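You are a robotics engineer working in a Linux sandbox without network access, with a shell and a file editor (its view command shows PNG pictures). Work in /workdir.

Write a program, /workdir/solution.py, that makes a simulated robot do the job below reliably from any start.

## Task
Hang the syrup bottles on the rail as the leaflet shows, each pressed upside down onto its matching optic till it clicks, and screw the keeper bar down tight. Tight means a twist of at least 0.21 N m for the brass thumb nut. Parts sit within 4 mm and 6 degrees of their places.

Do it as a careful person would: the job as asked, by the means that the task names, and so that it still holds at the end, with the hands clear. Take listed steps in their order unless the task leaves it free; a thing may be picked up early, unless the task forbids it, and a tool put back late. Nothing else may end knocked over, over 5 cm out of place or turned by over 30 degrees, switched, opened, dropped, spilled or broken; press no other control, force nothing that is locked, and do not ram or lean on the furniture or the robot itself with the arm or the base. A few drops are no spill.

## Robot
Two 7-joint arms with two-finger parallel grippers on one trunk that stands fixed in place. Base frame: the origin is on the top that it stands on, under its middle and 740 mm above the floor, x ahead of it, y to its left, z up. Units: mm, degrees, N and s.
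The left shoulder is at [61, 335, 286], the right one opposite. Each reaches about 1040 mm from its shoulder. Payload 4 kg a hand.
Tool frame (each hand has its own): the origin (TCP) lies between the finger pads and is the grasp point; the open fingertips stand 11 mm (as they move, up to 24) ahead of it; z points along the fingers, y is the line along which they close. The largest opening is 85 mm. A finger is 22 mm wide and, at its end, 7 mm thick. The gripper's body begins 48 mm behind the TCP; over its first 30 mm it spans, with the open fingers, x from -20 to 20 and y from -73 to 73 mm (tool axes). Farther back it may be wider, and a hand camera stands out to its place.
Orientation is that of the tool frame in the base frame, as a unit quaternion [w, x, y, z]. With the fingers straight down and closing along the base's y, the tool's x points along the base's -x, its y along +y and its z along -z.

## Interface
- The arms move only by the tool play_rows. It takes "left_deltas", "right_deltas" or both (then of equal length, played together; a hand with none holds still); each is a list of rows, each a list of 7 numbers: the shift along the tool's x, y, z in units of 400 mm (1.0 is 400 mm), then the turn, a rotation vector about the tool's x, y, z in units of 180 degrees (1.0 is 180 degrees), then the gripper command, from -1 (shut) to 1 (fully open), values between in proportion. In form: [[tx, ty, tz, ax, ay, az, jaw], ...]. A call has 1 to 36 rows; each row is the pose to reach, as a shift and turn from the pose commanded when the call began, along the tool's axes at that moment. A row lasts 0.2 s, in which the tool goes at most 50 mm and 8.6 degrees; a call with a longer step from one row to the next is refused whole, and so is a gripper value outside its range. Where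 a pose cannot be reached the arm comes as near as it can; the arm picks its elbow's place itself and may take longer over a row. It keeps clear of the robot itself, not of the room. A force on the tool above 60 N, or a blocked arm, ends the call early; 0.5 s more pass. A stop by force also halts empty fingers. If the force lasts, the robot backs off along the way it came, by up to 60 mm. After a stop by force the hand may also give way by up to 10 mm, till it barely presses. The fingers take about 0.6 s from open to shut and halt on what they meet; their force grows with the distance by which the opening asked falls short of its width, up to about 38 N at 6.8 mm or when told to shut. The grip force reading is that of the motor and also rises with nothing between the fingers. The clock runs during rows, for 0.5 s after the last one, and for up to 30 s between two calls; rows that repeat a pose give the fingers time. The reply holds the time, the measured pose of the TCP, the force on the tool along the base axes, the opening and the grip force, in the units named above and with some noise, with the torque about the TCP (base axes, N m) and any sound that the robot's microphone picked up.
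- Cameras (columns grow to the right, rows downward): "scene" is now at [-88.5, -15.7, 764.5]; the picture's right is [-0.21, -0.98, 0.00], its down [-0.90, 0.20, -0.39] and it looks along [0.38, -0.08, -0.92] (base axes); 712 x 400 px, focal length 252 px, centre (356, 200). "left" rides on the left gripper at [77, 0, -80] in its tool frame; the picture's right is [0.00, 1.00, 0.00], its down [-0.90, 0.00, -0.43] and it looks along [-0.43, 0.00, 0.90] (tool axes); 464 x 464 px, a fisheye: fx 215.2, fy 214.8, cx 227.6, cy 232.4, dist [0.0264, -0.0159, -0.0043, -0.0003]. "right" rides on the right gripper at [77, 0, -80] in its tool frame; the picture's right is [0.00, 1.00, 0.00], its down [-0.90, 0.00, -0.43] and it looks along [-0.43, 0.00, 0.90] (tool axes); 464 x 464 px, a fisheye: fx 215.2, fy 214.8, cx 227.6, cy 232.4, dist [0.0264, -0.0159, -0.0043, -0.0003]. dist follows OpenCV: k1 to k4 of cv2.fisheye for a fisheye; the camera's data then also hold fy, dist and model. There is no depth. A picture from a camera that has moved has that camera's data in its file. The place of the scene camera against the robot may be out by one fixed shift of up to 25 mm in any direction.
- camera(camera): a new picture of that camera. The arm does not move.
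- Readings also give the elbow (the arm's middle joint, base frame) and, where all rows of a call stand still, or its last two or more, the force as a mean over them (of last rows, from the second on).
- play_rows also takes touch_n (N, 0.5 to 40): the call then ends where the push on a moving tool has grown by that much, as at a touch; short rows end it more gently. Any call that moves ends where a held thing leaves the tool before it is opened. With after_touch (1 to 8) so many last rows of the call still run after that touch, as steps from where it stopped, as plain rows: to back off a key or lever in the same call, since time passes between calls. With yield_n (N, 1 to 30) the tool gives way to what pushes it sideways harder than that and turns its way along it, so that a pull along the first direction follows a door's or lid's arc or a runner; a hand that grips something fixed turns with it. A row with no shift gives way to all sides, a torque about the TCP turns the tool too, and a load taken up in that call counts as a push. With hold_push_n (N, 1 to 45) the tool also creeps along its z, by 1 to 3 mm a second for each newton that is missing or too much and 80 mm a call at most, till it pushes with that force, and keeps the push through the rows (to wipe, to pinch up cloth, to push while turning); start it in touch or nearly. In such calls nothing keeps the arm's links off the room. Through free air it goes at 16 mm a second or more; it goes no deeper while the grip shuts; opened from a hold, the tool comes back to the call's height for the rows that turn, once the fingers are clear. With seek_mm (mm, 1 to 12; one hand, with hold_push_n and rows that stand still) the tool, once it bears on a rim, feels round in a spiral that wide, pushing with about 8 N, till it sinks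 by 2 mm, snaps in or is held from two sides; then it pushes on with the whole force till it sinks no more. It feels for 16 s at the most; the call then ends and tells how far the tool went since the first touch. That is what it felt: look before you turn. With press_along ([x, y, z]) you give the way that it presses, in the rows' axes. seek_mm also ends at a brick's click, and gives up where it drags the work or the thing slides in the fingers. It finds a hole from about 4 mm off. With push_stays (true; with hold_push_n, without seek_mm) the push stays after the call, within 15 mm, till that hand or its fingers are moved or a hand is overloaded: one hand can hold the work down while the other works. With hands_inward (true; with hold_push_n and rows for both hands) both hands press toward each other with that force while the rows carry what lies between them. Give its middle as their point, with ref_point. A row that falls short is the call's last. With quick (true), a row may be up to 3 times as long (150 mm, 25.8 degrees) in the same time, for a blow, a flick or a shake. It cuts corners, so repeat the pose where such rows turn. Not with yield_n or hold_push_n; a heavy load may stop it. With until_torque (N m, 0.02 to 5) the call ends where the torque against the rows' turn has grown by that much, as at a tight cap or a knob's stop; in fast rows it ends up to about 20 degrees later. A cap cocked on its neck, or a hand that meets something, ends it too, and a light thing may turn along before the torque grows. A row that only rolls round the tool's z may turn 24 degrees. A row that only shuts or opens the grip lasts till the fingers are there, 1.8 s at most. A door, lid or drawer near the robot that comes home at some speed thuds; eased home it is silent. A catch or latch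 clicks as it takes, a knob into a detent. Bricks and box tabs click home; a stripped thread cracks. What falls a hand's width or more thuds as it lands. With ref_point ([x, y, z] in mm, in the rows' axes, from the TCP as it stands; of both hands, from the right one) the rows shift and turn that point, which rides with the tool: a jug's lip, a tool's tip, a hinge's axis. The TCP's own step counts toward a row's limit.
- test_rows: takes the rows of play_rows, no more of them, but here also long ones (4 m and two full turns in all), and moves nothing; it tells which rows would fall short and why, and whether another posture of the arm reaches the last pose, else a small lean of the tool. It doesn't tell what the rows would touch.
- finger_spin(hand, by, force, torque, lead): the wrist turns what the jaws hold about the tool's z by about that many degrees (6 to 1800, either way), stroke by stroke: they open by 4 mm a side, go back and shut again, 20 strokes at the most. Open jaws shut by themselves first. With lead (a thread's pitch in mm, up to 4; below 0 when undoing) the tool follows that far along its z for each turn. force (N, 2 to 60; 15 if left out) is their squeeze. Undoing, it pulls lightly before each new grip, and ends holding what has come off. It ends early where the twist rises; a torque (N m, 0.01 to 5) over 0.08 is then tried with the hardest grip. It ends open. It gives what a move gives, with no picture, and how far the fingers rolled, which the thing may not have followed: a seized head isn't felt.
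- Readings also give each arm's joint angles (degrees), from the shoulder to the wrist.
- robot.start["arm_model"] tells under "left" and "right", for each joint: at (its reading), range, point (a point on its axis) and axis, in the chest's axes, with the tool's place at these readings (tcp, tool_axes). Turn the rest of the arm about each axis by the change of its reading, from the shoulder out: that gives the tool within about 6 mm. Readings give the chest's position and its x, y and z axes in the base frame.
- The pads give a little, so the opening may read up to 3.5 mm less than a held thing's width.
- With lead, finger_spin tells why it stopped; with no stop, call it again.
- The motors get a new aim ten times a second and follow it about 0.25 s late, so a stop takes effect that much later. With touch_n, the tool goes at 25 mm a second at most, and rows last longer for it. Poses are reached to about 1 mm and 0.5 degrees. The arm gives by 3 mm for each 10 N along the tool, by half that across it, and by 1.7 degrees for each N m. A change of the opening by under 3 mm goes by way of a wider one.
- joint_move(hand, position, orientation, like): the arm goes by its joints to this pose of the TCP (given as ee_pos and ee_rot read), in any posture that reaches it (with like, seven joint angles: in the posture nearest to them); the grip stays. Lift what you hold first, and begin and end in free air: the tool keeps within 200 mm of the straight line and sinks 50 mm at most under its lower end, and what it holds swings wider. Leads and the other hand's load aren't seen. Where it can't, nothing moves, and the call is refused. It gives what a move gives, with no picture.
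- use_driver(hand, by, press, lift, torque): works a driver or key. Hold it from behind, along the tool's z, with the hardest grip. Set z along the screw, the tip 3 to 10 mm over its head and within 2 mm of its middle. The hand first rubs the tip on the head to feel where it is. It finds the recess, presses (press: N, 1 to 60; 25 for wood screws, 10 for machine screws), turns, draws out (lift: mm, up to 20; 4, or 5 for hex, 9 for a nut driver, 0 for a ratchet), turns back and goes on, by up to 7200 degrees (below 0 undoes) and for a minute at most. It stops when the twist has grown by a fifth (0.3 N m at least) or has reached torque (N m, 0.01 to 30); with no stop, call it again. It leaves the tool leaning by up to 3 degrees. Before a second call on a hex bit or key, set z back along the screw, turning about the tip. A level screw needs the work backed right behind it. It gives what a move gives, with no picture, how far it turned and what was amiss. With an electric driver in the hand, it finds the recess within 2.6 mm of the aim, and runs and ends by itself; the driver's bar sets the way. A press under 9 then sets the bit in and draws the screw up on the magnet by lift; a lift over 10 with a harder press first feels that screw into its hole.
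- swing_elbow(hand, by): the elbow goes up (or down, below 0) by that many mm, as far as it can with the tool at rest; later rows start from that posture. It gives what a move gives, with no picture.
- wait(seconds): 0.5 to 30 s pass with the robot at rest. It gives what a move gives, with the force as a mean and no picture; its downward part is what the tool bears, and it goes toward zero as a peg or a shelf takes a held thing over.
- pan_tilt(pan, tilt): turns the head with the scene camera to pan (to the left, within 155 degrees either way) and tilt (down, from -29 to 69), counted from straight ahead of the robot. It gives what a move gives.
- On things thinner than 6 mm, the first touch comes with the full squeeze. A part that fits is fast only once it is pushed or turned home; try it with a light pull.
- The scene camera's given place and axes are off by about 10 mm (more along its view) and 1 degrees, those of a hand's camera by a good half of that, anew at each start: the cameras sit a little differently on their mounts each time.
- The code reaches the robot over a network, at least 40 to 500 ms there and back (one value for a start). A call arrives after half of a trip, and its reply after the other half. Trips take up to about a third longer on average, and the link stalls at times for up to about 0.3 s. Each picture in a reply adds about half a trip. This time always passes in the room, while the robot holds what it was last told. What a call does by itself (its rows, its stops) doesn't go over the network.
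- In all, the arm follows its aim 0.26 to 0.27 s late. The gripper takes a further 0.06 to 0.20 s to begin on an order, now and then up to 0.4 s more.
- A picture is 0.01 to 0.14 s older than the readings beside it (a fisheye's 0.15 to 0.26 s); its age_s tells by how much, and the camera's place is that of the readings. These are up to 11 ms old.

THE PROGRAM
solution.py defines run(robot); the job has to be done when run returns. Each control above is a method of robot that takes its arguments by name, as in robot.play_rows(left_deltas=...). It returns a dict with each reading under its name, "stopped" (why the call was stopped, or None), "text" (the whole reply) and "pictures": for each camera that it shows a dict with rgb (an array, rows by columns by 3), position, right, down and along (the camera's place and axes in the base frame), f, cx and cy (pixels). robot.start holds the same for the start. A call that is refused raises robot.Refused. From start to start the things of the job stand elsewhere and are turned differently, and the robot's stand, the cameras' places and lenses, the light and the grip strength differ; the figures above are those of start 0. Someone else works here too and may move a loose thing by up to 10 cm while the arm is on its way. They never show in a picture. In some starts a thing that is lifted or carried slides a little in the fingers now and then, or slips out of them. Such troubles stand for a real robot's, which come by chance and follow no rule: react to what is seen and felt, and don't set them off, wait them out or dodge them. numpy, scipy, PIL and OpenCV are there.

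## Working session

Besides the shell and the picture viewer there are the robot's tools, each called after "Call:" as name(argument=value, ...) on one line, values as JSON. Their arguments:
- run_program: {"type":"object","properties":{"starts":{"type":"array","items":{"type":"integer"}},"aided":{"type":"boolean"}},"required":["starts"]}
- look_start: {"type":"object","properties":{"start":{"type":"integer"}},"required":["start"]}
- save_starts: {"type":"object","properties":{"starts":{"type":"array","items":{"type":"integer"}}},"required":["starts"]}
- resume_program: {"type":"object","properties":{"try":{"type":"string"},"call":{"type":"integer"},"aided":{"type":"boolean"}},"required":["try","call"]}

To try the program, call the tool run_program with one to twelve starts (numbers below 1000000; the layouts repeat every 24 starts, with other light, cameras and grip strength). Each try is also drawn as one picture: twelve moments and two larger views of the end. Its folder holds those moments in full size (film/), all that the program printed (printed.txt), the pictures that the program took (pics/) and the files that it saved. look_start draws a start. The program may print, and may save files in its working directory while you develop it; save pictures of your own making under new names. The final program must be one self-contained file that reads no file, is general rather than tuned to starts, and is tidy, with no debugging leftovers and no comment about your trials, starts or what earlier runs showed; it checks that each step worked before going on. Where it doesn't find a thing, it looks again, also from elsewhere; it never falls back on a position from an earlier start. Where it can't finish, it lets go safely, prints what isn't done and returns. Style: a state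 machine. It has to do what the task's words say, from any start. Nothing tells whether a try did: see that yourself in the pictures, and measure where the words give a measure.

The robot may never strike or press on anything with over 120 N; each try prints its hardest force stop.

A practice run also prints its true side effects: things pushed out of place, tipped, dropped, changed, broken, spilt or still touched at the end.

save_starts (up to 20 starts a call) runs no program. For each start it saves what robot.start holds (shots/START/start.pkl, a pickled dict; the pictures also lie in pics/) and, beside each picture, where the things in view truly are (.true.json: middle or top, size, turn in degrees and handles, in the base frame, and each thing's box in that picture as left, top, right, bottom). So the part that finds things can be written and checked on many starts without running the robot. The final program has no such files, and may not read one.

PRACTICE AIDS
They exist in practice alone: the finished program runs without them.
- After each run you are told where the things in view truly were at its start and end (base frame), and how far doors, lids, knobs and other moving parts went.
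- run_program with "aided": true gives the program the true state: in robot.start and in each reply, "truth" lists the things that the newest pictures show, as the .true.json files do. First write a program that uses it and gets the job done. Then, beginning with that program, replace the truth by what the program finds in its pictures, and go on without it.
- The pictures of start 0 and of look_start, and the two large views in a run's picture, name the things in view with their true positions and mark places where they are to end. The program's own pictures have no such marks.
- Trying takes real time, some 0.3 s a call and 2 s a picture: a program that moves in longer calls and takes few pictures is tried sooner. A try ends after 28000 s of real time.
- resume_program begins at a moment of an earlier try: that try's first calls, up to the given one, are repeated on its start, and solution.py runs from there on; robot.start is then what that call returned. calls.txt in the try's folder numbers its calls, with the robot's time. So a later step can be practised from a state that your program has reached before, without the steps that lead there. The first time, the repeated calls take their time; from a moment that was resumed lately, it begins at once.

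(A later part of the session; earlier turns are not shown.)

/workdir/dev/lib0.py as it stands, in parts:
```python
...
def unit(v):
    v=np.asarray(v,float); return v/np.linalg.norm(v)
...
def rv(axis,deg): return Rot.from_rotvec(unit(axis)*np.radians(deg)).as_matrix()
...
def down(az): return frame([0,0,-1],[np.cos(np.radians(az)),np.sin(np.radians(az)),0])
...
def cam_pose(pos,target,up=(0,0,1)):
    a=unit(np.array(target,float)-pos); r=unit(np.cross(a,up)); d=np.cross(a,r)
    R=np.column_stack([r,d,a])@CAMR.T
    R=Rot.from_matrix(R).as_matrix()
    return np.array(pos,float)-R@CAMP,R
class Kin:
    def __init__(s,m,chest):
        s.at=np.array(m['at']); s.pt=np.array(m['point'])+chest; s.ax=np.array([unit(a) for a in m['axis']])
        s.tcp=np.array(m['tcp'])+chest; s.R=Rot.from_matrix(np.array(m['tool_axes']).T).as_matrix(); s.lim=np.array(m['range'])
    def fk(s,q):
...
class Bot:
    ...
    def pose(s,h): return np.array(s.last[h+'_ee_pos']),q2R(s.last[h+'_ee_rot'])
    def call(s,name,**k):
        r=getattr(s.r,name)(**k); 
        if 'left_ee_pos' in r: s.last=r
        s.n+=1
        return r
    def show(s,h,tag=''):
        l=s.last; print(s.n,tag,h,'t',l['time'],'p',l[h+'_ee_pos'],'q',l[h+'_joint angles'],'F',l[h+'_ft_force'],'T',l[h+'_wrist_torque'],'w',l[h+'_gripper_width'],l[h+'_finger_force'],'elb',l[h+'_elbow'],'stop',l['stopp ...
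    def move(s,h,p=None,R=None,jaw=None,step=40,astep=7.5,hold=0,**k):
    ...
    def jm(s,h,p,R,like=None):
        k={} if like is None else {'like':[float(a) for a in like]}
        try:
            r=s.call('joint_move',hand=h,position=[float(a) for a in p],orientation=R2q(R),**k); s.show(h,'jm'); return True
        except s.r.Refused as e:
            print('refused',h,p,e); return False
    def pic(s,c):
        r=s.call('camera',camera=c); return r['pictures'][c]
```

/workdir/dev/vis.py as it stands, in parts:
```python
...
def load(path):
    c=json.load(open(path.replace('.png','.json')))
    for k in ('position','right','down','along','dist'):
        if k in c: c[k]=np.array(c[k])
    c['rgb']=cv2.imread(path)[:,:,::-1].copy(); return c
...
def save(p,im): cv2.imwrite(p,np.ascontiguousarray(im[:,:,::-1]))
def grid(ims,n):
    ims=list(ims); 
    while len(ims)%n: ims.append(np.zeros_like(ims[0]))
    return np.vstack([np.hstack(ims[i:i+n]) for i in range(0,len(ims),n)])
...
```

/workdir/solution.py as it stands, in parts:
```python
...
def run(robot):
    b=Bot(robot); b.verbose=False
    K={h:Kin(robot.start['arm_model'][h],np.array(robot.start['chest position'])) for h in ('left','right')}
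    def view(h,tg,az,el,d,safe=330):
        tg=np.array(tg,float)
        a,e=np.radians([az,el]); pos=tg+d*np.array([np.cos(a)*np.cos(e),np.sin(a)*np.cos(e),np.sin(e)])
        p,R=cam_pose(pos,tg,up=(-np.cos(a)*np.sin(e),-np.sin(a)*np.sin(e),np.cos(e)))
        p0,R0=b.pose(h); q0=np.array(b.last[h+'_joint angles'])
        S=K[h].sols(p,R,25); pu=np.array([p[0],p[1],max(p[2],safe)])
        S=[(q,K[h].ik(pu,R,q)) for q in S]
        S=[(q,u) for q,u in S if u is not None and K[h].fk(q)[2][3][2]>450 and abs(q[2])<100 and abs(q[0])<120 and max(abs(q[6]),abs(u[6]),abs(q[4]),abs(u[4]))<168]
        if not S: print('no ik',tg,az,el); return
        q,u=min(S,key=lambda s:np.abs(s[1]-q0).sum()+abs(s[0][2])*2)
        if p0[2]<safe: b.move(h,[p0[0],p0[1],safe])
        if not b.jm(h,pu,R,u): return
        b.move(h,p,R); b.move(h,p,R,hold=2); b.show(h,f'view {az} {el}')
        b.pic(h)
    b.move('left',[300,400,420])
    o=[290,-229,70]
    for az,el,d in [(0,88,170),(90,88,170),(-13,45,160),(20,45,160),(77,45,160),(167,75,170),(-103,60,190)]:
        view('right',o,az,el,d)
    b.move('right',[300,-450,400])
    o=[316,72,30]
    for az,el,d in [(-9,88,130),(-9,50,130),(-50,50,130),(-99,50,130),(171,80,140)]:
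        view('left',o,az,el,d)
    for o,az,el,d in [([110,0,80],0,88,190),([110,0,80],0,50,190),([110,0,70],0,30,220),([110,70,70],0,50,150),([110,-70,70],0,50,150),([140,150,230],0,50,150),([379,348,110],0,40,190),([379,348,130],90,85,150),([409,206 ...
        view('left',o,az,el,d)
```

View /workdir/v/a.png

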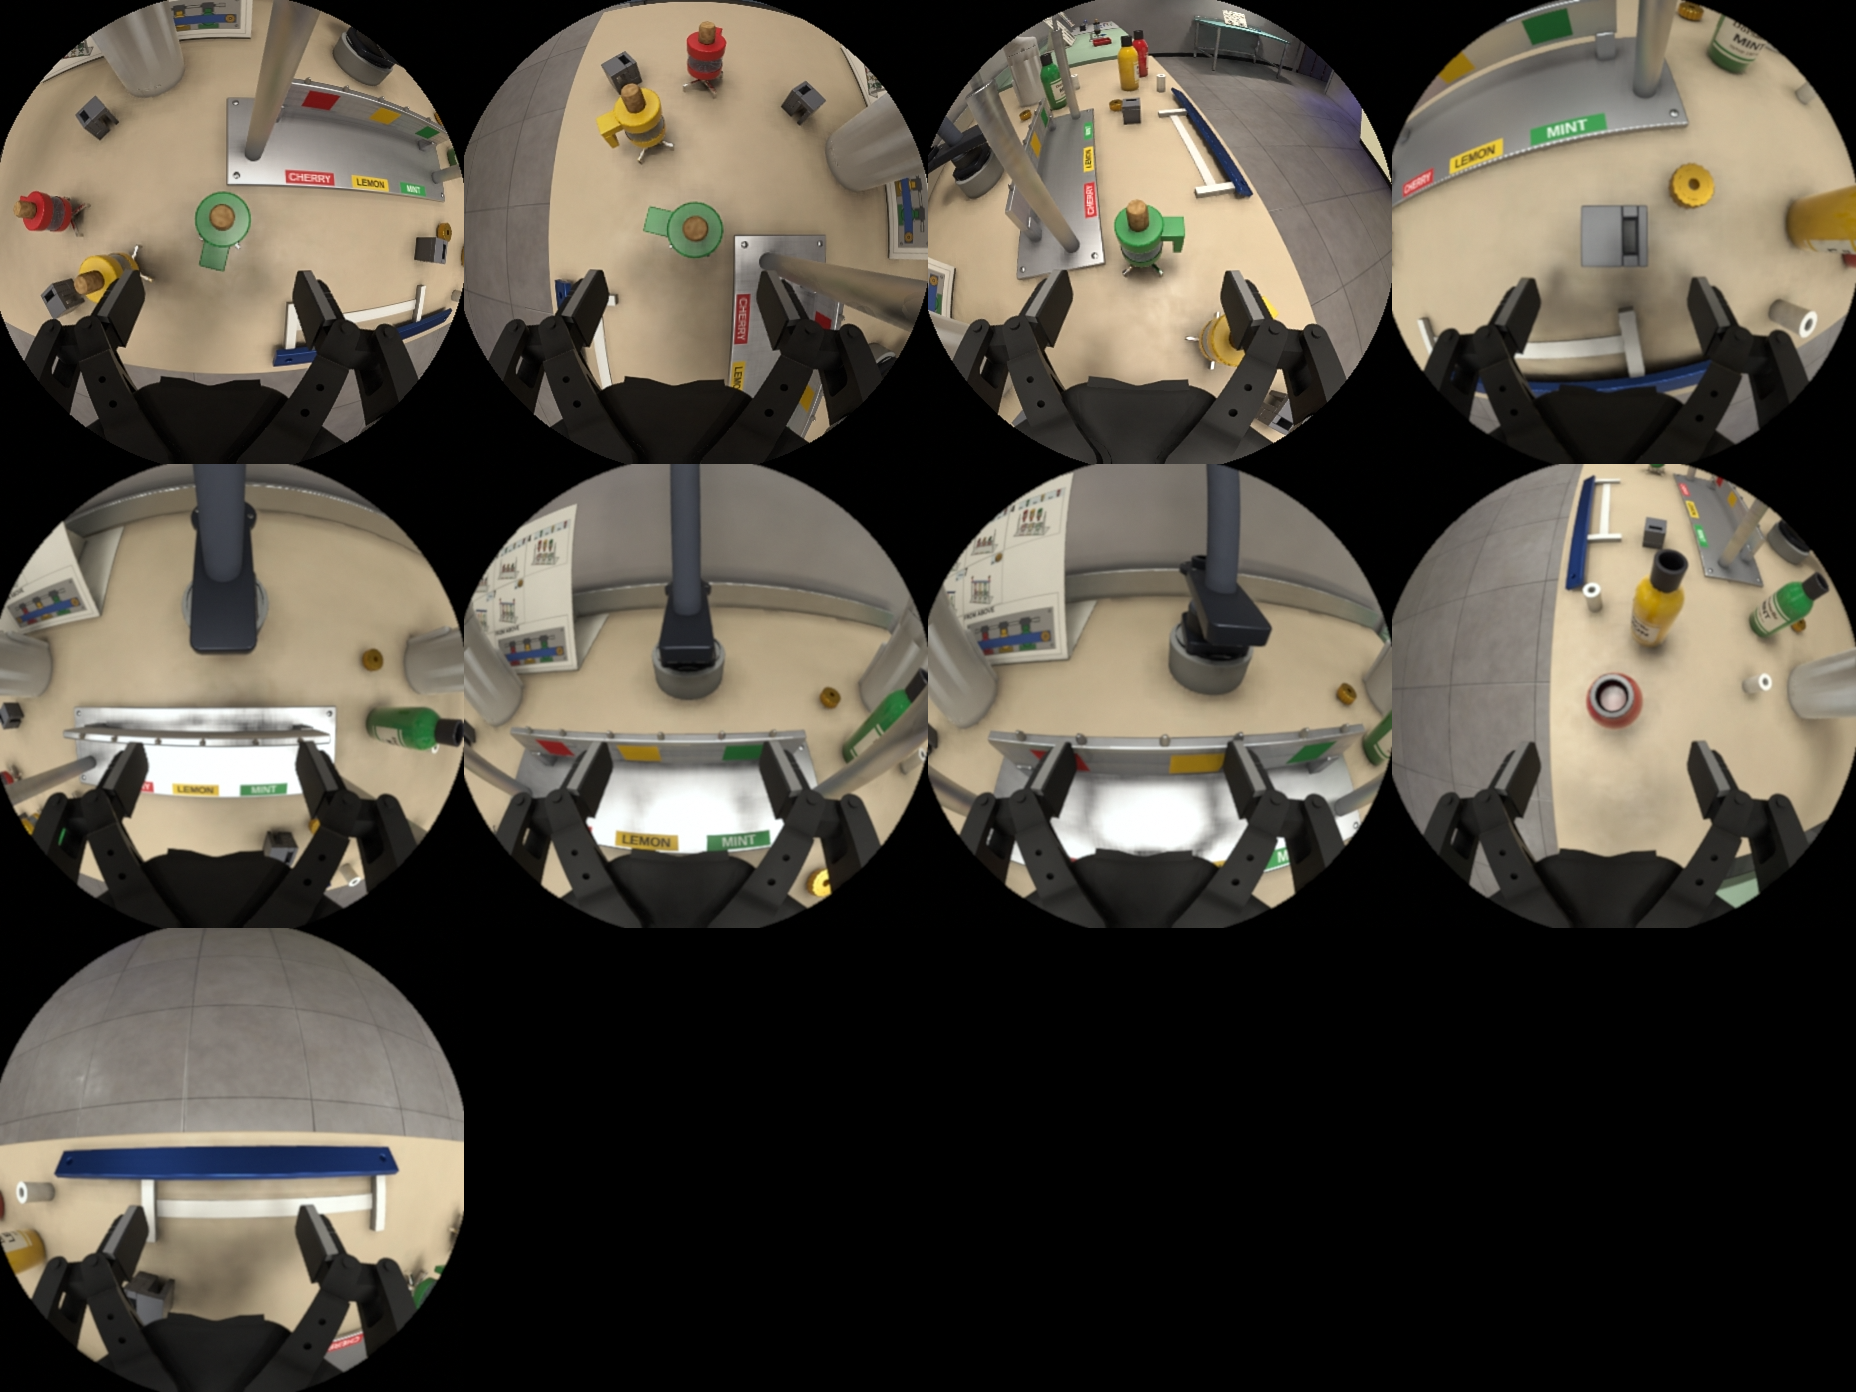

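```bash
cd /workdir; cat > dev/k1.py <<'E'
def rot_about(axis, ang):
    """Rotation matrices about one unit axis by an array of angles (radians)."""
    k = np.array([[0, -axis[2], axis[1]], [axis[2], 0, -axis[0]], [-axis[1], axis[0], 0]])
    ang = np.asarray(ang, float)[..., None, None]
    return np.eye(3) + np.sin(ang) * k + (1 - np.cos(ang)) * (k @ k)
EX,EY,EZ=np.eye(3)
class BK:
    UPPER, FORE, HAND = 420.8, 314.4, 309.5
    def __init__(self, hand, start):
        m = start['arm_model'][hand]
        chest = np.array(start['chest position'])
        self.at = np.array(m['at']); self.points = np.array(m['point']) + chest
        self.axes = np.array([unit(a) for a in m['axis']])
        self.tcp = np.array(m['tcp']) + chest
        self.rot = Rot.from_matrix(np.array(m['tool_axes']).T).as_matrix()
        self.limit = np.array(m['range'], float)
        s = 1 if hand == 'left' else -1
        self.sign = np.array([-s, 1, s, 1, s, 1, s])
        self.shoulder = np.array([*self.points[0, :2], self.points[1, 2]])
    def forward(self, q):
        q = np.atleast_2d(q); n = len(q)
        R = np.broadcast_to(np.eye(3), (n, 3, 3)); t = np.zeros((n, 3))
        P = np.empty((n, 7, 3)); A = np.empty((n, 7, 3))
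        for i in range(7):
            P[:, i] = R @ self.points[i] + t; A[:, i] = R @ self.axes[i]
            R = R @ rot_about(self.axes[i], np.radians(q[:, i] - self.at[i]))
            t = P[:, i] - R @ self.points[i]
        return R @ self.tcp + t, R @ self.rot, P, A
    def refine(self, p, R, q, rounds=8):
        q = np.array(np.atleast_2d(q), float)
        for i in range(rounds + 1):
            pp, RR, P, A = self.forward(q)
            e = np.hstack([(p - pp) / 300, Rot.from_matrix(R @ RR.transpose(0, 2, 1)).as_rotvec()])
            err = np.abs(e).max(1)
            if i == rounds or err.max() < 3e-4: break
            J = np.concatenate([np.cross(A, pp[:, None] - P) / 300, A], 2)
            dq = (J @ np.linalg.solve(J.transpose(0, 2, 1) @ J + 3e-4 * np.eye(6), e[..., None]))[..., 0]
            q += np.degrees(dq * np.minimum(1, 0.4 / (np.abs(dq).max(1, keepdims=True) + 1e-9)))
        return q, err < 2e-3
    def room(self, q):
        return np.minimum(q - self.limit[:, 0], self.limit[:, 1] - q).min(-1)
    def postures(self, p, R, swings=np.arange(-100, 101, 20), margin=4):
        p = np.atleast_2d(p); R = np.asarray(R).reshape(-1, 3, 3)
        idx = np.repeat(np.arange(len(p)), len(swings)); psi = np.radians(np.tile(swings, len(p)))[:, None]
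        v = (p - self.HAND * R[:, :, 2] - self.shoulder)[idx]
        d = np.linalg.norm(v, axis=1, keepdims=True); v = v / d
        cs = np.clip((self.UPPER ** 2 + d ** 2 - self.FORE ** 2) / (2 * self.UPPER * d), -1, 0.999)
        up = EZ - v * v[:, 2:]; up /= np.linalg.norm(up, axis=1, keepdims=True) + 1e-9
        upper = cs * v + np.sqrt(1 - cs ** 2) * (np.cos(psi) * up + np.sin(psi) * np.cross(v, up))
        fore = v * d - self.UPPER * upper; fore /= np.linalg.norm(fore, axis=1, keepdims=True)
        a1, a2 = np.arctan2(upper[:, 1], upper[:, 0]), np.arccos(np.clip(upper[:, 2], -1, 1))
        M = rot_about(EZ, a1) @ rot_about(EY, a2)
        f = np.einsum('nji,nj->ni', M, fore)
        a3, a4 = np.arctan2(f[:, 1], f[:, 0]), np.arccos(np.clip(f[:, 2], -1, 1))
        W = (M @ rot_about(EZ, a3) @ rot_about(EY, a4)).transpose(0, 2, 1) @ R[idx] @ np.diag([-1., -1, 1])
        a = np.degrees(np.column_stack([a1, a2, a3, a4, np.arctan2(W[:, 1, 2], W[:, 0, 2]), np.arccos(np.clip(W[:, 2, 2], -1, 1)), np.arctan2(W[:, 2, 1], -W[:, 2, 0])]))
        a = np.vstack([a, a * [1, -1, 1, 1, 1, 1, 1] + [180, 0, 180, 0, 0, 0, 0]])
        a = np.vstack([a, a * [1, 1, 1, 1, 1, -1, 1] + [0, 0, 0, 0, 180, 0, 180]])
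        q = (a * self.sign + 180) % 360 - 180; idx = np.tile(idx, 4)
        keep = (self.room(q) > -4) & (np.tile(d[:, 0], 4) < self.UPPER + self.FORE)
        q, idx = q[keep], idx[keep]
        if not len(q): return q, idx
        q, ok = self.refine(p[idx], R[idx], q)
        ok &= self.room(q) > margin
        return q[ok], idx[ok]
E
cat > dev/e3.py <<'E'
def run(robot):
    b=Bot(robot); b.verbose=False
    K={h:BK(h,robot.start) for h in ('left','right')}
    def go(h,p,R,extra=None):
        q0=np.array(b.last[h+'_joint angles'])
        Q,_=K[h].postures(p,R,margin=8)
        if not len(Q): print('no ik',h,p); return False
        c=np.abs(Q-q0).sum(1)-0.5*K[h].forward(Q)[2][:,3,2]+2*np.maximum(0,np.abs(Q[:,[0,2]])-90).sum(1)
        for i in np.argsort(c)[:4]:
            if b.jm(h,p,R,Q[i]): return True
        return False
    def pick(h,p,az):
        R=down(az); go(h,np.array([p[0],p[1],260.]),R); b.move(h,[p[0],p[1],p[2]+40],R,hold=2); b.pic(h); b.move(h,p,R,hold=2); b.move(h,p,R,hold=2); b.pic(h); b.move(h,p,R,jaw=-1,hold=5); b.show(h,'grip'); b.pic(h); b.move(h,[p[0],p[1],300],R); b.pic(h)
    def present(h,o,az,off):
        s=1 if h=='left' else -1
        C=np.array([430,0,380.])
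        go(h,C,down(az))
        p,R=cam_pose(C+[0,-s*150,-off-10],C+[0,0,-off-25],up=(0,0,1))
        go(o,p-R[:,2]*60,R); b.move(o,p,R,hold=2); b.show(o,'look'); b.pic(o)
        for d in (45,90,135,180):
            sg=np.sign(b.last[h+'_joint angles'][6]) if d==45 else sg
            b.move(h,C,down(az+d*sg*s),hold=2); b.show(h,'turn'); b.pic(o)
        b.move(o,p-R[:,2]*120,R)
        R1=rv([1,0,0],-s*75)@b.pose(h)[1]
        b.move(h,C+[0,0,-20],R1,hold=2); b.move(o,p-R[:,2]*20,R,hold=2); b.pic(o)
        b.move(o,p-R[:,2]*150,R)
    b.move('left',[300,400,420])
    pick('right',[290-8*np.cos(np.radians(-13)),-229-8*np.sin(np.radians(-13)),78],-13)
    present('right','left',0,20)
    go('right',np.array([350,-450,350.]),down(0))
    go('left',np.array([350,150,350.]),down(0))
    pick('left',[316,72,34],81)
    present('left','right',0,10)
E
cat dev/lib0.py dev/k1.py dev/e3.py > solution.py; python3 -c "
from solution import *
d=pickle.load(open('shots/22/start.pkl','rb'))
for h in ('left','right'):
    k=BK(h,d); t=time.time(); Q,i=k.postures(np.array([350,50,100.]),down(0)); print(time.time()-t,len(Q)); print(Q.round()[:6])
"
```

```text
0.003179788589477539 31
[[   3.   86. -107.  110.   80.  105. -115.]
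 [  -0.   72.  -93.  110.   72.   87. -110.]
 [   0.   59.  -79.  110.   63.   70. -102.]
 [   5.   46.  -61.  110.   49.   55.  -90.]
 [  19.   35.  -36.  111.   29.   44.  -71.]
 [  44.   29.    0.  112.   -0.   39.  -44.]]
0.0025277137756347656 35
[[ 93.  84. 108.  99. -81. 107.   8.]
 [ 95.  71.  93.  99. -71.  90.   4.]
 [ 93.  59.  77.  99. -60.  74.  -3.]
 [ 86.  47.  57.  98. -45.  60. -14.]
 [ 73.  39.  31.  98. -25.  50. -31.]
 [ 52.  36.  -0.  97.   0.  47. -52.]]
```

Call:
run_program(starts=[22])

```text
start 22: the program ran to its end; ended at 106 s after 65 calls; force stops 0; side effects: hang bracket2 is still touched; hang optic green is still touched; picture: runs/006_start22/film.png
truly, at the start (base frame, mm): rail bracket middle [376.0, -438.0, 21.0], turned -56.0 degrees; red optic middle [267.0, -434.0, 52.0], turned 164.0 degrees; rail bracket middle [140.0, -395.0, 21.0], turned 42.0 degrees; yellow optic middle [340.0, -332.0, 52.0], turned -67.0 degrees; rail bracket middle [316.0, 72.0, 21.0], turned 171.0 degrees; green optic middle [290.0, -229.0, 52.0], turned -103.0 degrees; spacer sleeve middle [187.0, 322.0, 23.0], turned 49.0 degrees; spacer sleeve middle [409.0, 206.0, 23.0], turned 86.0 degrees; keeper bar middle [440.0, 4.0, 11.0], turned 90.0 degrees; red syrup bottle middle [379.0, 348.0, 75.0], turned -57.0 degrees; yellow syrup bottle middle [335.0, 246.0, 75.0], turned -74.0 degrees; green syrup bottle middle [147.0, 221.0, 75.0], turned -99.0 degrees; brass thumb nut middle [290.0, 131.0, 9.0], turned -150.0 degrees; brass thumb nut middle [57.0, 208.0, 9.0], turned -135.0 degrees
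truly, at the end (base frame, mm): rail bracket middle [376.0, -438.0, 21.0], turned -56.0 degrees; red optic middle [267.0, -434.0, 52.0], turned 164.0 degrees; rail bracket middle [140.0, -395.0, 21.0], turned 42.0 degrees; yellow optic middle [340.0, -332.0, 52.0], turned -67.0 degrees; rail bracket middle [432.0, -10.0, 359.0], turned -86.0 degrees; green optic middle [418.0, -88.0, 318.0], turned -8.0 degrees; spacer sleeve middle [187.0, 322.0, 23.0], turned 49.0 degrees; spacer sleeve middle [409.0, 206.0, 23.0], turned 86.0 degrees; keeper bar middle [440.0, 4.0, 11.0], turned 90.0 degrees; red syrup bottle middle [379.0, 348.0, 75.0], turned -57.0 degrees; yellow syrup bottle middle [335.0, 246.0, 75.0], turned -74.0 degrees; green syrup bottle middle [147.0, 221.0, 75.0], turned -99.0 degrees; brass thumb nut middle [290.0, 131.0, 9.0], turned -150.0 degrees; brass thumb nut middle [57.0, 208.0, 9.0], turned -135.0 degrees
.5, -0.9] T [0.02, 0.0, 0.0] w 41.5 25.7 elb [254.9, -256.3, 651.1] stop None
refused right [ 350. -450.  350.] it found no way there; nothing moved
refused right [ 350. -450.  350.] it found no way there; nothing moved
28 jm right t 56.5 p [349.8, -450.5, 350.0] q [-92.6, 25.0, -98.9, 96.7, 24.8, 87.6, -8.3] F [0.5, -0.1, -1.3] T [0.03, -0.01, 0.01] w 41.5 26.2 elb [42.5, -498.9, 668.8] stop None
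29 jm left t 65.7 p [350.2, 149.8, 350.1] q [100.5, 8.6, 80.0, 96.0, -8.5, 82.5, -19.3] F [-0.4, 0.3, 0.2] T [0.0, 0.02, 0.02] w 85.0 0.1 elb [58.9, 261.4, 701.1] stop None
30 jm left t 71.0 p [315.6, 72.2, 260.3] q [93.4, 15.1, 60.7, 105.4, -14.2, 67.5, -108.9] F [-0.2, 0.5, -0.1] T [0.0, 0.0, 0.01] w 85.0 0.2 elb [62.2, 215.9, 694.0] stop None
36 grip left t 77.3 p [316.3, 70.8, 33.7] q [71.3, 38.8, 36.6, 122.8, -44.0, 32.3, -83.0] F [0.2, 0.3, -0.3] T [0.01, -0.01, 0.02] w 34.0 25.4 elb [152.1, 77.3, 609.2] stop None
40 jm left t 84.3 p [429.8, -0.2, 380.2] q [59.8, 27.3, 33.8, 60.5, -14.7, 96.2, -30.9] F [0.0, 0.3, -0.7] T [0.0, -0.02, 0.02] w 34.0 26.0 elb [165.4, 161.5, 657.3] stop None
refused right [ 430.         -105.08934289  294.33392902] it found no way there; nothing moved
refused right [ 430.         -105.08934289  294.33392902] it found no way there; nothing moved
refused right [ 430.         -105.08934289  294.33392902] it found no way there; nothing moved
refused right [ 430.         -105.08934289  294.33392902] it found no way there; nothing moved
41 look right t 89.8 p [433.1, -69.8, 312.6] q [-48.2, 121.1, -106.3, 121.1, 44.9, 25.6, 55.5] F [-1.2, -0.8, -0.9] T [0.05, -0.05, 0.01] w 41.5 25.4 elb [292.0, -611.8, 72.0] stop stopped in row 19 (right hand): the arm was blocked (upper arm on something outside); the commanded pose is now the measured one
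43 turn left t 92.3 p [438.3, 7.2, 383.9] q [53.8, 26.1, 23.4, 59.9, -9.0, 95.3, 10.3] F [9.1, 10.4, 5.7] T [0.26, -0.27, 0.17] w 34.0 26.1 elb [175.8, 182.7, 662.6] stop None
45 turn left t 94.7 p [433.9, -0.3, 382.6] q [49.4, 25.7, 14.7, 59.9, -6.4, 94.5, 53.0] F [18.9, 7.0, 8.0] T [0.06, -0.45, 0.23] w 34.0 26.1 elb [184.3, 195.1, 663.5] stop None
47 turn left t 97.2 p [427.8, 2.7, 381.4] q [43.9, 25.1, 4.1, 60.5, -1.5, 94.5, 94.9] F [15.3, 11.2, 11.1] T [0.13, -0.39, 0.12] w 34.0 26.0 elb [194.0, 210.5, 666.9] stop None
49 turn left t 99.5 p [431.5, -4.1, 379.2] q [39.4, 26.8, -3.8, 58.4, 1.1, 95.3, 137.0] F [16.2, 6.3, 10.9] T [0.03, 0.01, 0.26] w 34.0 25.8 elb [210.7, 214.6, 661.9] stop None
```

```bash
cd /workdir; python3 -c "
from dev.vis import *
fs=sorted(glob.glob('runs/006_start22/pics/*.png'))[3:]; print([f[-13:] for f in fs])
save('v/a.png',grid([up(load(f)['rgb'][90:370,90:370],1.25) for f in fs],5))
"
```

```text
['005_right.png', '008_right.png', '011_right.png', '013_right.png', '/022_left.png', '/024_left.png', '/026_left.png', '/029_left.png', '/031_left.png', '/036_left.png', '/047_left.png', '/050_left.png', '/053_left.png', '/055_left.png', '064_right.png', '066_right.png', '068_right.png', '071_right.png', '073_right.png', '078_right.png']
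```

View /workdir/v/a.png

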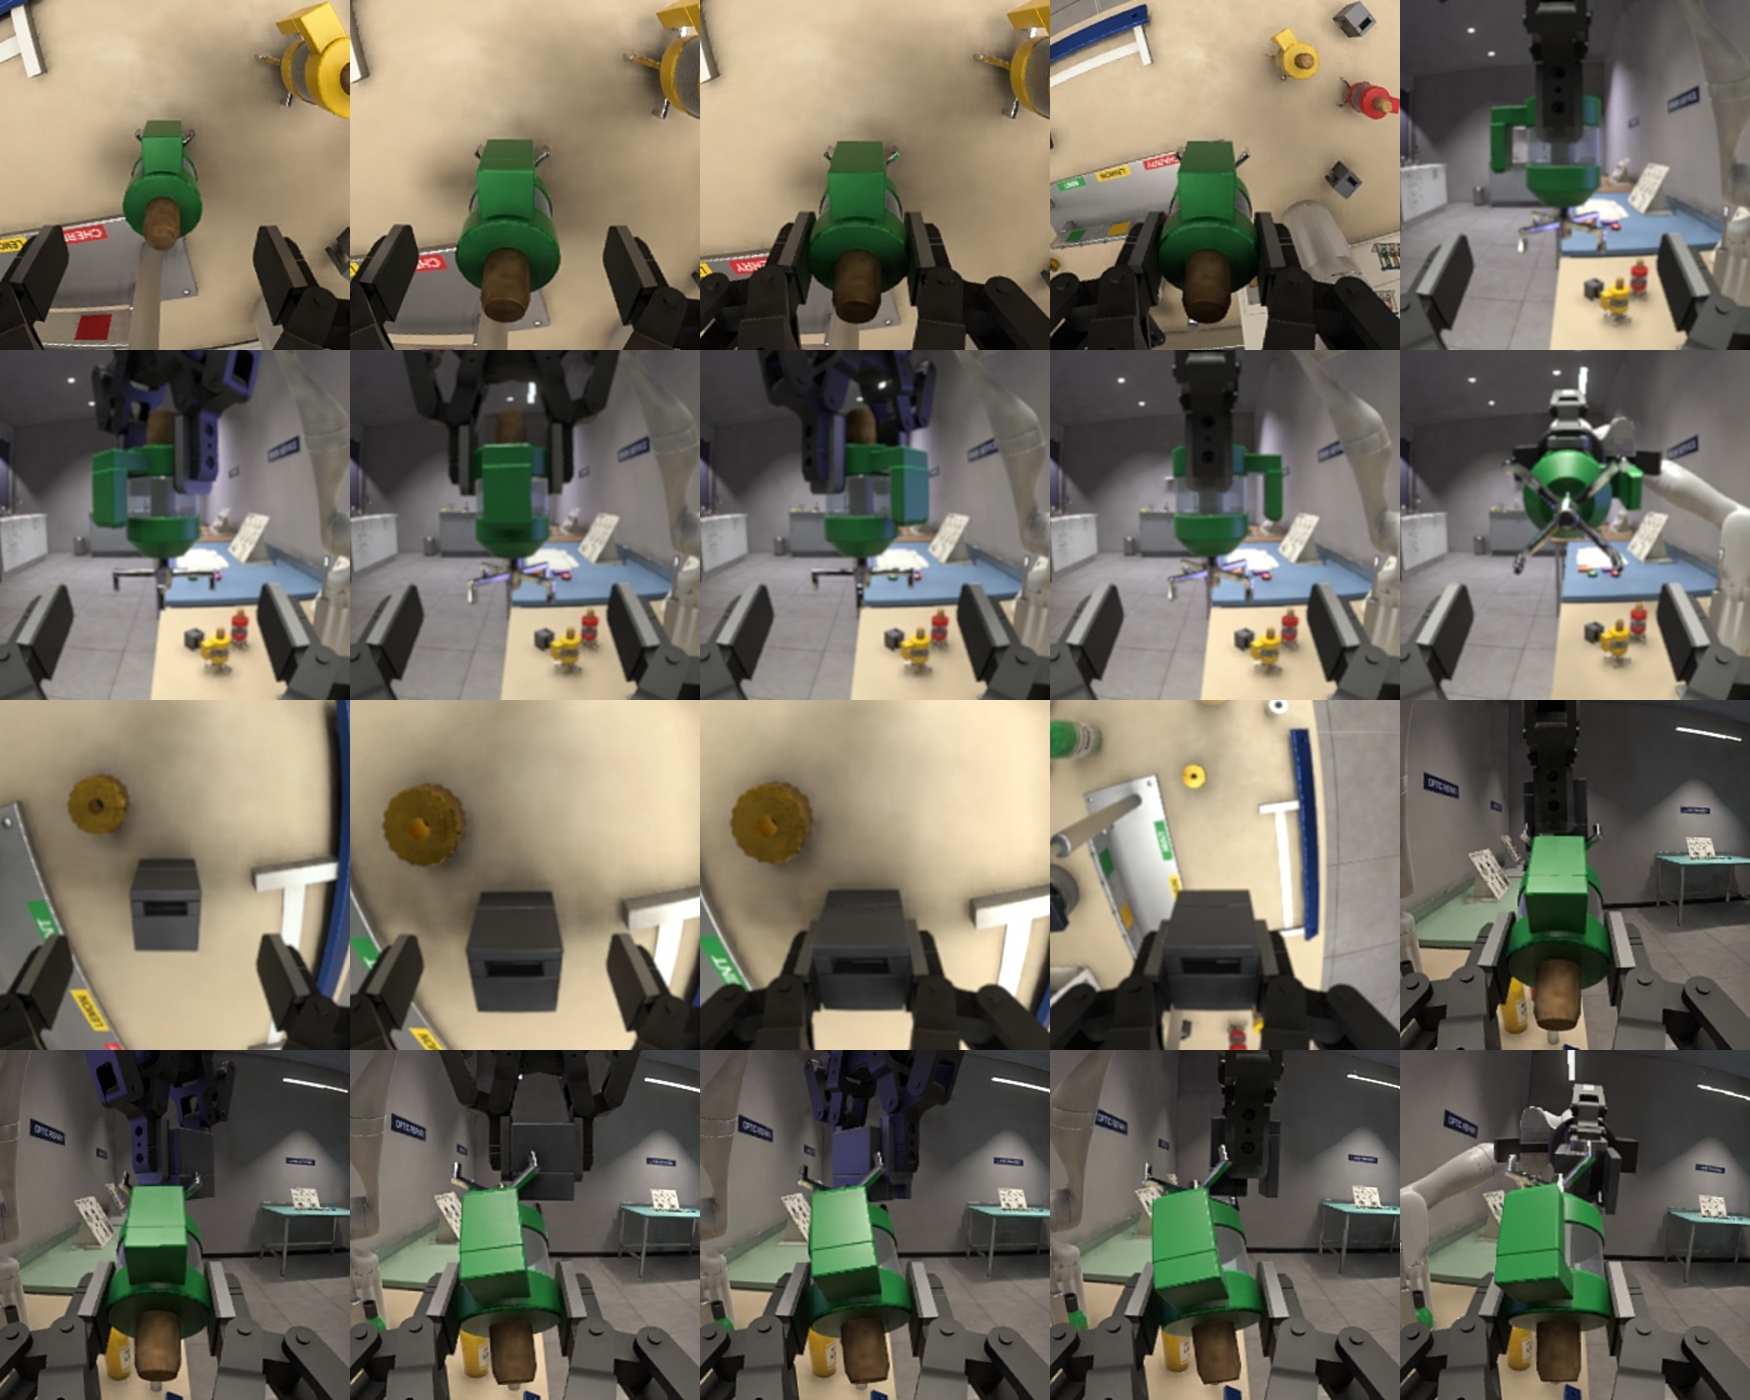

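```bash
cd /workdir; cat > dev/e4.py <<'E'
def run(robot):
    b=Bot(robot); b.verbose=False
    K={h:BK(h,robot.start) for h in ('left','right')}
    def go(h,p,R,extra=None):
        q0=np.array(b.last[h+'_joint angles'])
        Q,_=K[h].postures(p,R,margin=8)
        if not len(Q): print('no ik',h,p); return False
        c=np.abs(Q-q0).sum(1)-1.5*K[h].forward(Q)[2][:,3,2]+2*np.maximum(0,np.abs(Q[:,[0,2]])-90).sum(1)
        for i in np.argsort(c)[:4]:
            if b.jm(h,p,R,Q[i]): return True
        return False
    def pick(h,p,az):
        R=down(az); go(h,np.array([p[0],p[1],260.]),R); b.move(h,[p[0],p[1],p[2]+40],R,hold=2);  b.move(h,p,R,hold=2); b.move(h,p,R,hold=2); b.move(h,p,R,jaw=-1,hold=5); b.show(h,'grip');  b.move(h,[p[0],p[1],300],R)
    def view(h,tg,az,el,d):
        tg=np.array(tg,float)
        a,e=np.radians([az,el]); pos=tg+d*np.array([np.cos(a)*np.cos(e),np.sin(a)*np.cos(e),np.sin(e)])
        p,R=cam_pose(pos,tg,up=(-np.cos(a)*np.sin(e),-np.sin(a)*np.sin(e),np.cos(e)))
        if go(h,p,R): b.call('wait',seconds=.5); b.pic(h)
    pick('left',[316,72,40],81)
    h,o,s=('left','right',1); off=10
    C=np.array([430,0,380.]); az=0
    go(h,C,down(az))
    p,R=cam_pose(C+[0,-s*260,60],C+[0,0,20],up=(0,0,1)); go(o,p,R); b.call('wait',seconds=.5); b.pic(o)
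    p,R=cam_pose(C+[0,-s*130,-off-10],C+[0,0,-off-35],up=(0,0,1))
    b.move(o,p,R,hold=2); b.show(o,'look'); b.pic(o)
    for d in (45,90,135,180):
        sg=np.sign(b.last[h+'_joint angles'][6]) if d==45 else sg
        b.move(h,C,down(az+d*sg*s),hold=2); b.show(h,'turn'); b.pic(o)
    b.move(o,p-R[:,2]*120,R)
    R1=rv([1,0,0],-s*75)@b.pose(h)[1]
    b.move(h,C+[0,0,-20],R1,hold=2); b.move(o,p-R[:,2]*10,R,hold=2); b.pic(o)
    b.move(o,p-R[:,2]*150,R)
    go('left',np.array([350,400,400.]),down(0))
    view('right',[140,-158,240],0,35,170)
    view('right',[140,-158,240],60,50,160)
    view('right',[140,158,240],0,35,170)
    view('right',[140,158,240],-70,35,170)
    view('right',[110,0,100],0,30,330)
    view('right',[90,0,70],0,30,230)
    view('right',[90,60,70],-20,40,190)
    view('right',[90,60,70],-50,50,190)
    view('right',[0,0,300],0,20,400)
    view('right',[335,246,80],-60,30,220)
    view('right',[335,246,130],-60,70,160)
    view('right',[409,206,20],-60,45,160)
    view('right',[440,4,10],-90,45,260)
E
cat dev/lib0.py dev/k1.py dev/e4.py > solution.py
```

```text
(no output)
```

Call:
run_program(starts=[22], aided=true)

```text
start 22: the program ran to its end; ended at 97 s after 57 calls; force stops 0; side effects: hang bracket2 is still touched; picture: runs/007_start22/film.png
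truly, at the start (base frame, mm): rail bracket middle [376.0, -438.0, 21.0], turned -56.0 degrees; red optic middle [267.0, -434.0, 52.0], turned 164.0 degrees; rail bracket middle [140.0, -395.0, 21.0], turned 42.0 degrees; yellow optic middle [340.0, -332.0, 52.0], turned -67.0 degrees; rail bracket middle [316.0, 72.0, 21.0], turned 171.0 degrees; green optic middle [290.0, -229.0, 52.0], turned -103.0 degrees; spacer sleeve middle [187.0, 322.0, 23.0], turned 49.0 degrees; spacer sleeve middle [409.0, 206.0, 23.0], turned 86.0 degrees; keeper bar middle [440.0, 4.0, 11.0], turned 90.0 degrees; red syrup bottle middle [379.0, 348.0, 75.0], turned -57.0 degrees; yellow syrup bottle middle [335.0, 246.0, 75.0], turned -74.0 degrees; green syrup bottle middle [147.0, 221.0, 75.0], turned -99.0 degrees; brass thumb nut middle [290.0, 131.0, 9.0], turned -150.0 degrees; brass thumb nut middle [57.0, 208.0, 9.0], turned -135.0 degrees
truly, at the end (base frame, mm): rail bracket middle [376.0, -438.0, 21.0], turned -56.0 degrees; red optic middle [267.0, -434.0, 52.0], turned 164.0 degrees; rail bracket middle [140.0, -395.0, 21.0], turned 42.0 degrees; yellow optic middle [340.0, -332.0, 52.0], turned -67.0 degrees; rail bracket middle [351.0, 400.0, 381.0], turned 90.0 degrees; green optic middle [290.0, -229.0, 52.0], turned -103.0 degrees; spacer sleeve middle [187.0, 322.0, 23.0], turned 49.0 degrees; spacer sleeve middle [409.0, 206.0, 23.0], turned 86.0 degrees; keeper bar middle [440.0, 4.0, 11.0], turned 90.0 degrees; red syrup bottle middle [379.0, 348.0, 75.0], turned -57.0 degrees; yellow syrup bottle middle [335.0, 246.0, 75.0], turned -74.0 degrees; green syrup bottle middle [147.0, 221.0, 75.0], turned -99.0 degrees; brass thumb nut middle [290.0, 131.0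, 9.0], turned -150.0 degrees; brass thumb nut middle [57.0, 208.0, 9.0], turned -135.0 degrees
.06, 0.0] w 34.1 25.8 elb [223.9, 232.8, 662.6] stop None
16 turn left t 41.2 p [430.2, 0.7, 379.9] q [26.6, 28.1, -28.4, 59.3, 12.9, 95.3, 84.2] F [-0.4, 0.2, -0.6] T [0.01, 0.0, 0.0] w 34.1 26.3 elb [238.5, 244.9, 657.5] stop None
18 turn left t 43.7 p [430.2, 0.6, 379.5] q [22.1, 30.0, -38.2, 58.8, 18.0, 96.4, 125.7] F [-0.1, 0.3, -0.3] T [-0.01, -0.02, 0.02] w 34.1 25.8 elb [252.5, 258.1, 651.4] stop None
refused left [350. 400. 400.] it found no way there; nothing moved
25 jm left t 60.7 p [349.7, 400.6, 400.2] q [-18.1, -2.1, -4.0, 91.4, -0.1, 90.7, 14.2] F [-1.5, -0.2, -0.6] T [-0.01, -0.01, 0.06] w 34.1 26.0 elb [42.4, 330.6, 704.1] stop None
26 jm right t 64.0 p [212.7, -158.3, 248.1] q [4.5, 52.6, -25.9, 97.2, -16.3, 105.9, 151.2] F [0.9, 0.5, -0.1] T [-0.02, 0.03, -0.01] w 85.3 0.2 elb [394.7, -306.5, 546.1] stop None
no ik right [ 170.9726698  -104.35376226  259.33855601]
29 jm right t 68.3 p [213.6, 155.1, 247.5] q [33.2, 74.3, -42.8, 48.2, -27.3, 109.1, 115.5] F [2.5, -9.5, -2.2] T [0.15, 0.04, 0.17] w 85.4 0.5 elb [399.6, -112.2, 403.8] stop None
no ik right [164.97817925  89.37301654 248.38274142]
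no ik right [322.04807286   0.         181.98574445]
32 jm right t 71.8 p [215.2, -0.2, 101.6] q [23.5, 78.0, -22.7, 73.3, -25.1, 102.4, 147.6] F [0.2, -0.1, -0.5] T [-0.03, -0.05, 0.01] w 85.1 0.2 elb [439.6, -172.3, 374.4] stop None
35 jm right t 75.3 p [172.2, 29.7, 97.1] q [18.2, 66.8, -22.9, 98.6, -37.2, 73.3, 152.5] F [0.1, 0.1, -0.5] T [-0.01, 0.01, 0.01] w 85.1 0.1 elb [428.0, -213.7, 453.5] stop None
38 jm right t 79.7 p [142.4, -2.0, 112.6] q [-11.1, 65.7, -47.7, 135.2, -53.7, 23.5, 161.9] F [0.1, 0.1, 0.1] T [-0.02, 0.0, -0.02] w 85.1 0.0 elb [434.1, -408.9, 464.4] stop None
no ik right [288.84174474   0.         367.85984538]
41 jm right t 84.1 p [393.4, 144.7, 106.8] q [10.3, 74.7, -21.9, 83.4, -66.7, 72.7, 151.2] F [-0.3, -1.3, 0.2] T [-0.01, 0.01, -0.06] w 85.1 0.0 elb [458.9, -263.0, 397.2] stop None
44 jm right t 87.8 p [361.1, 200.9, 169.6] q [37.3, 44.3, -3.6, 85.8, -54.5, 55.9, 115.2] F [0.7, 0.5, -0.2] T [-0.01, 0.01, -0.03] w 85.1 0.2 elb [296.6, -156.8, 587.6] stop None
47 jm right t 91.4 p [440.7, 151.2, 33.1] q [21.9, 74.1, -2.9, 73.4, -71.5, 75.1, 146.3] F [0.5, -0.5, 0.6] T [-0.03, -0.01, -0.01] w 85.1 0.1 elb [436.3, -185.4, 404.4] stop None
50 jm right t 95.8 p [440.0, -130.2, 94.4] q [-30.6, 61.6, -23.6, 115.3, -63.4, 53.4, 165.7] F [1.2, 0.7, 0.5] T [0.02, 0.01, -0.02] w 85.1 0.0 elb [376.1, -521.6, 489.3] stop None
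```

```bash
cd /workdir; d=$(ls -d runs/*/ | tail -1); grep -E "no ik|refused" $d/printed.txt; python3 -c "
from dev.vis import *
fs=sorted(glob.glob('$d/pics/*.png'))[3:]; print([f[-13:] for f in fs])
save('v/a.png',grid([up(load(f)['rgb'][20:340,70:390],1.2) for f in fs],5))
"
```

```text
refused right [ 430.         -161.18253456  389.3629728 ] it found no way there; nothing moved
refused right [ 430.         -161.18253456  389.3629728 ] it found no way there; nothing moved
refused right [ 430.         -161.18253456  389.3629728 ] it found no way there; nothing moved
refused right [ 430.         -161.18253456  389.3629728 ] it found no way there; nothing moved
refused left [350. 400. 400.] it found no way there; nothing moved
no ik right [ 170.9726698  -104.35376226  259.33855601]
no ik right [164.97817925  89.37301654 248.38274142]
no ik right [322.04807286   0.         181.98574445]
no ik right [288.84174474   0.         367.85984538]
['016_right.png', '019_right.png', '021_right.png', '023_right.png', '026_right.png', '028_right.png', '033_right.png', '040_right.png', '044_right.png', '047_right.png', '051_right.png', '055_right.png', '058_right.png', '062_right.png', '065_right.png', '069_right.png']
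```

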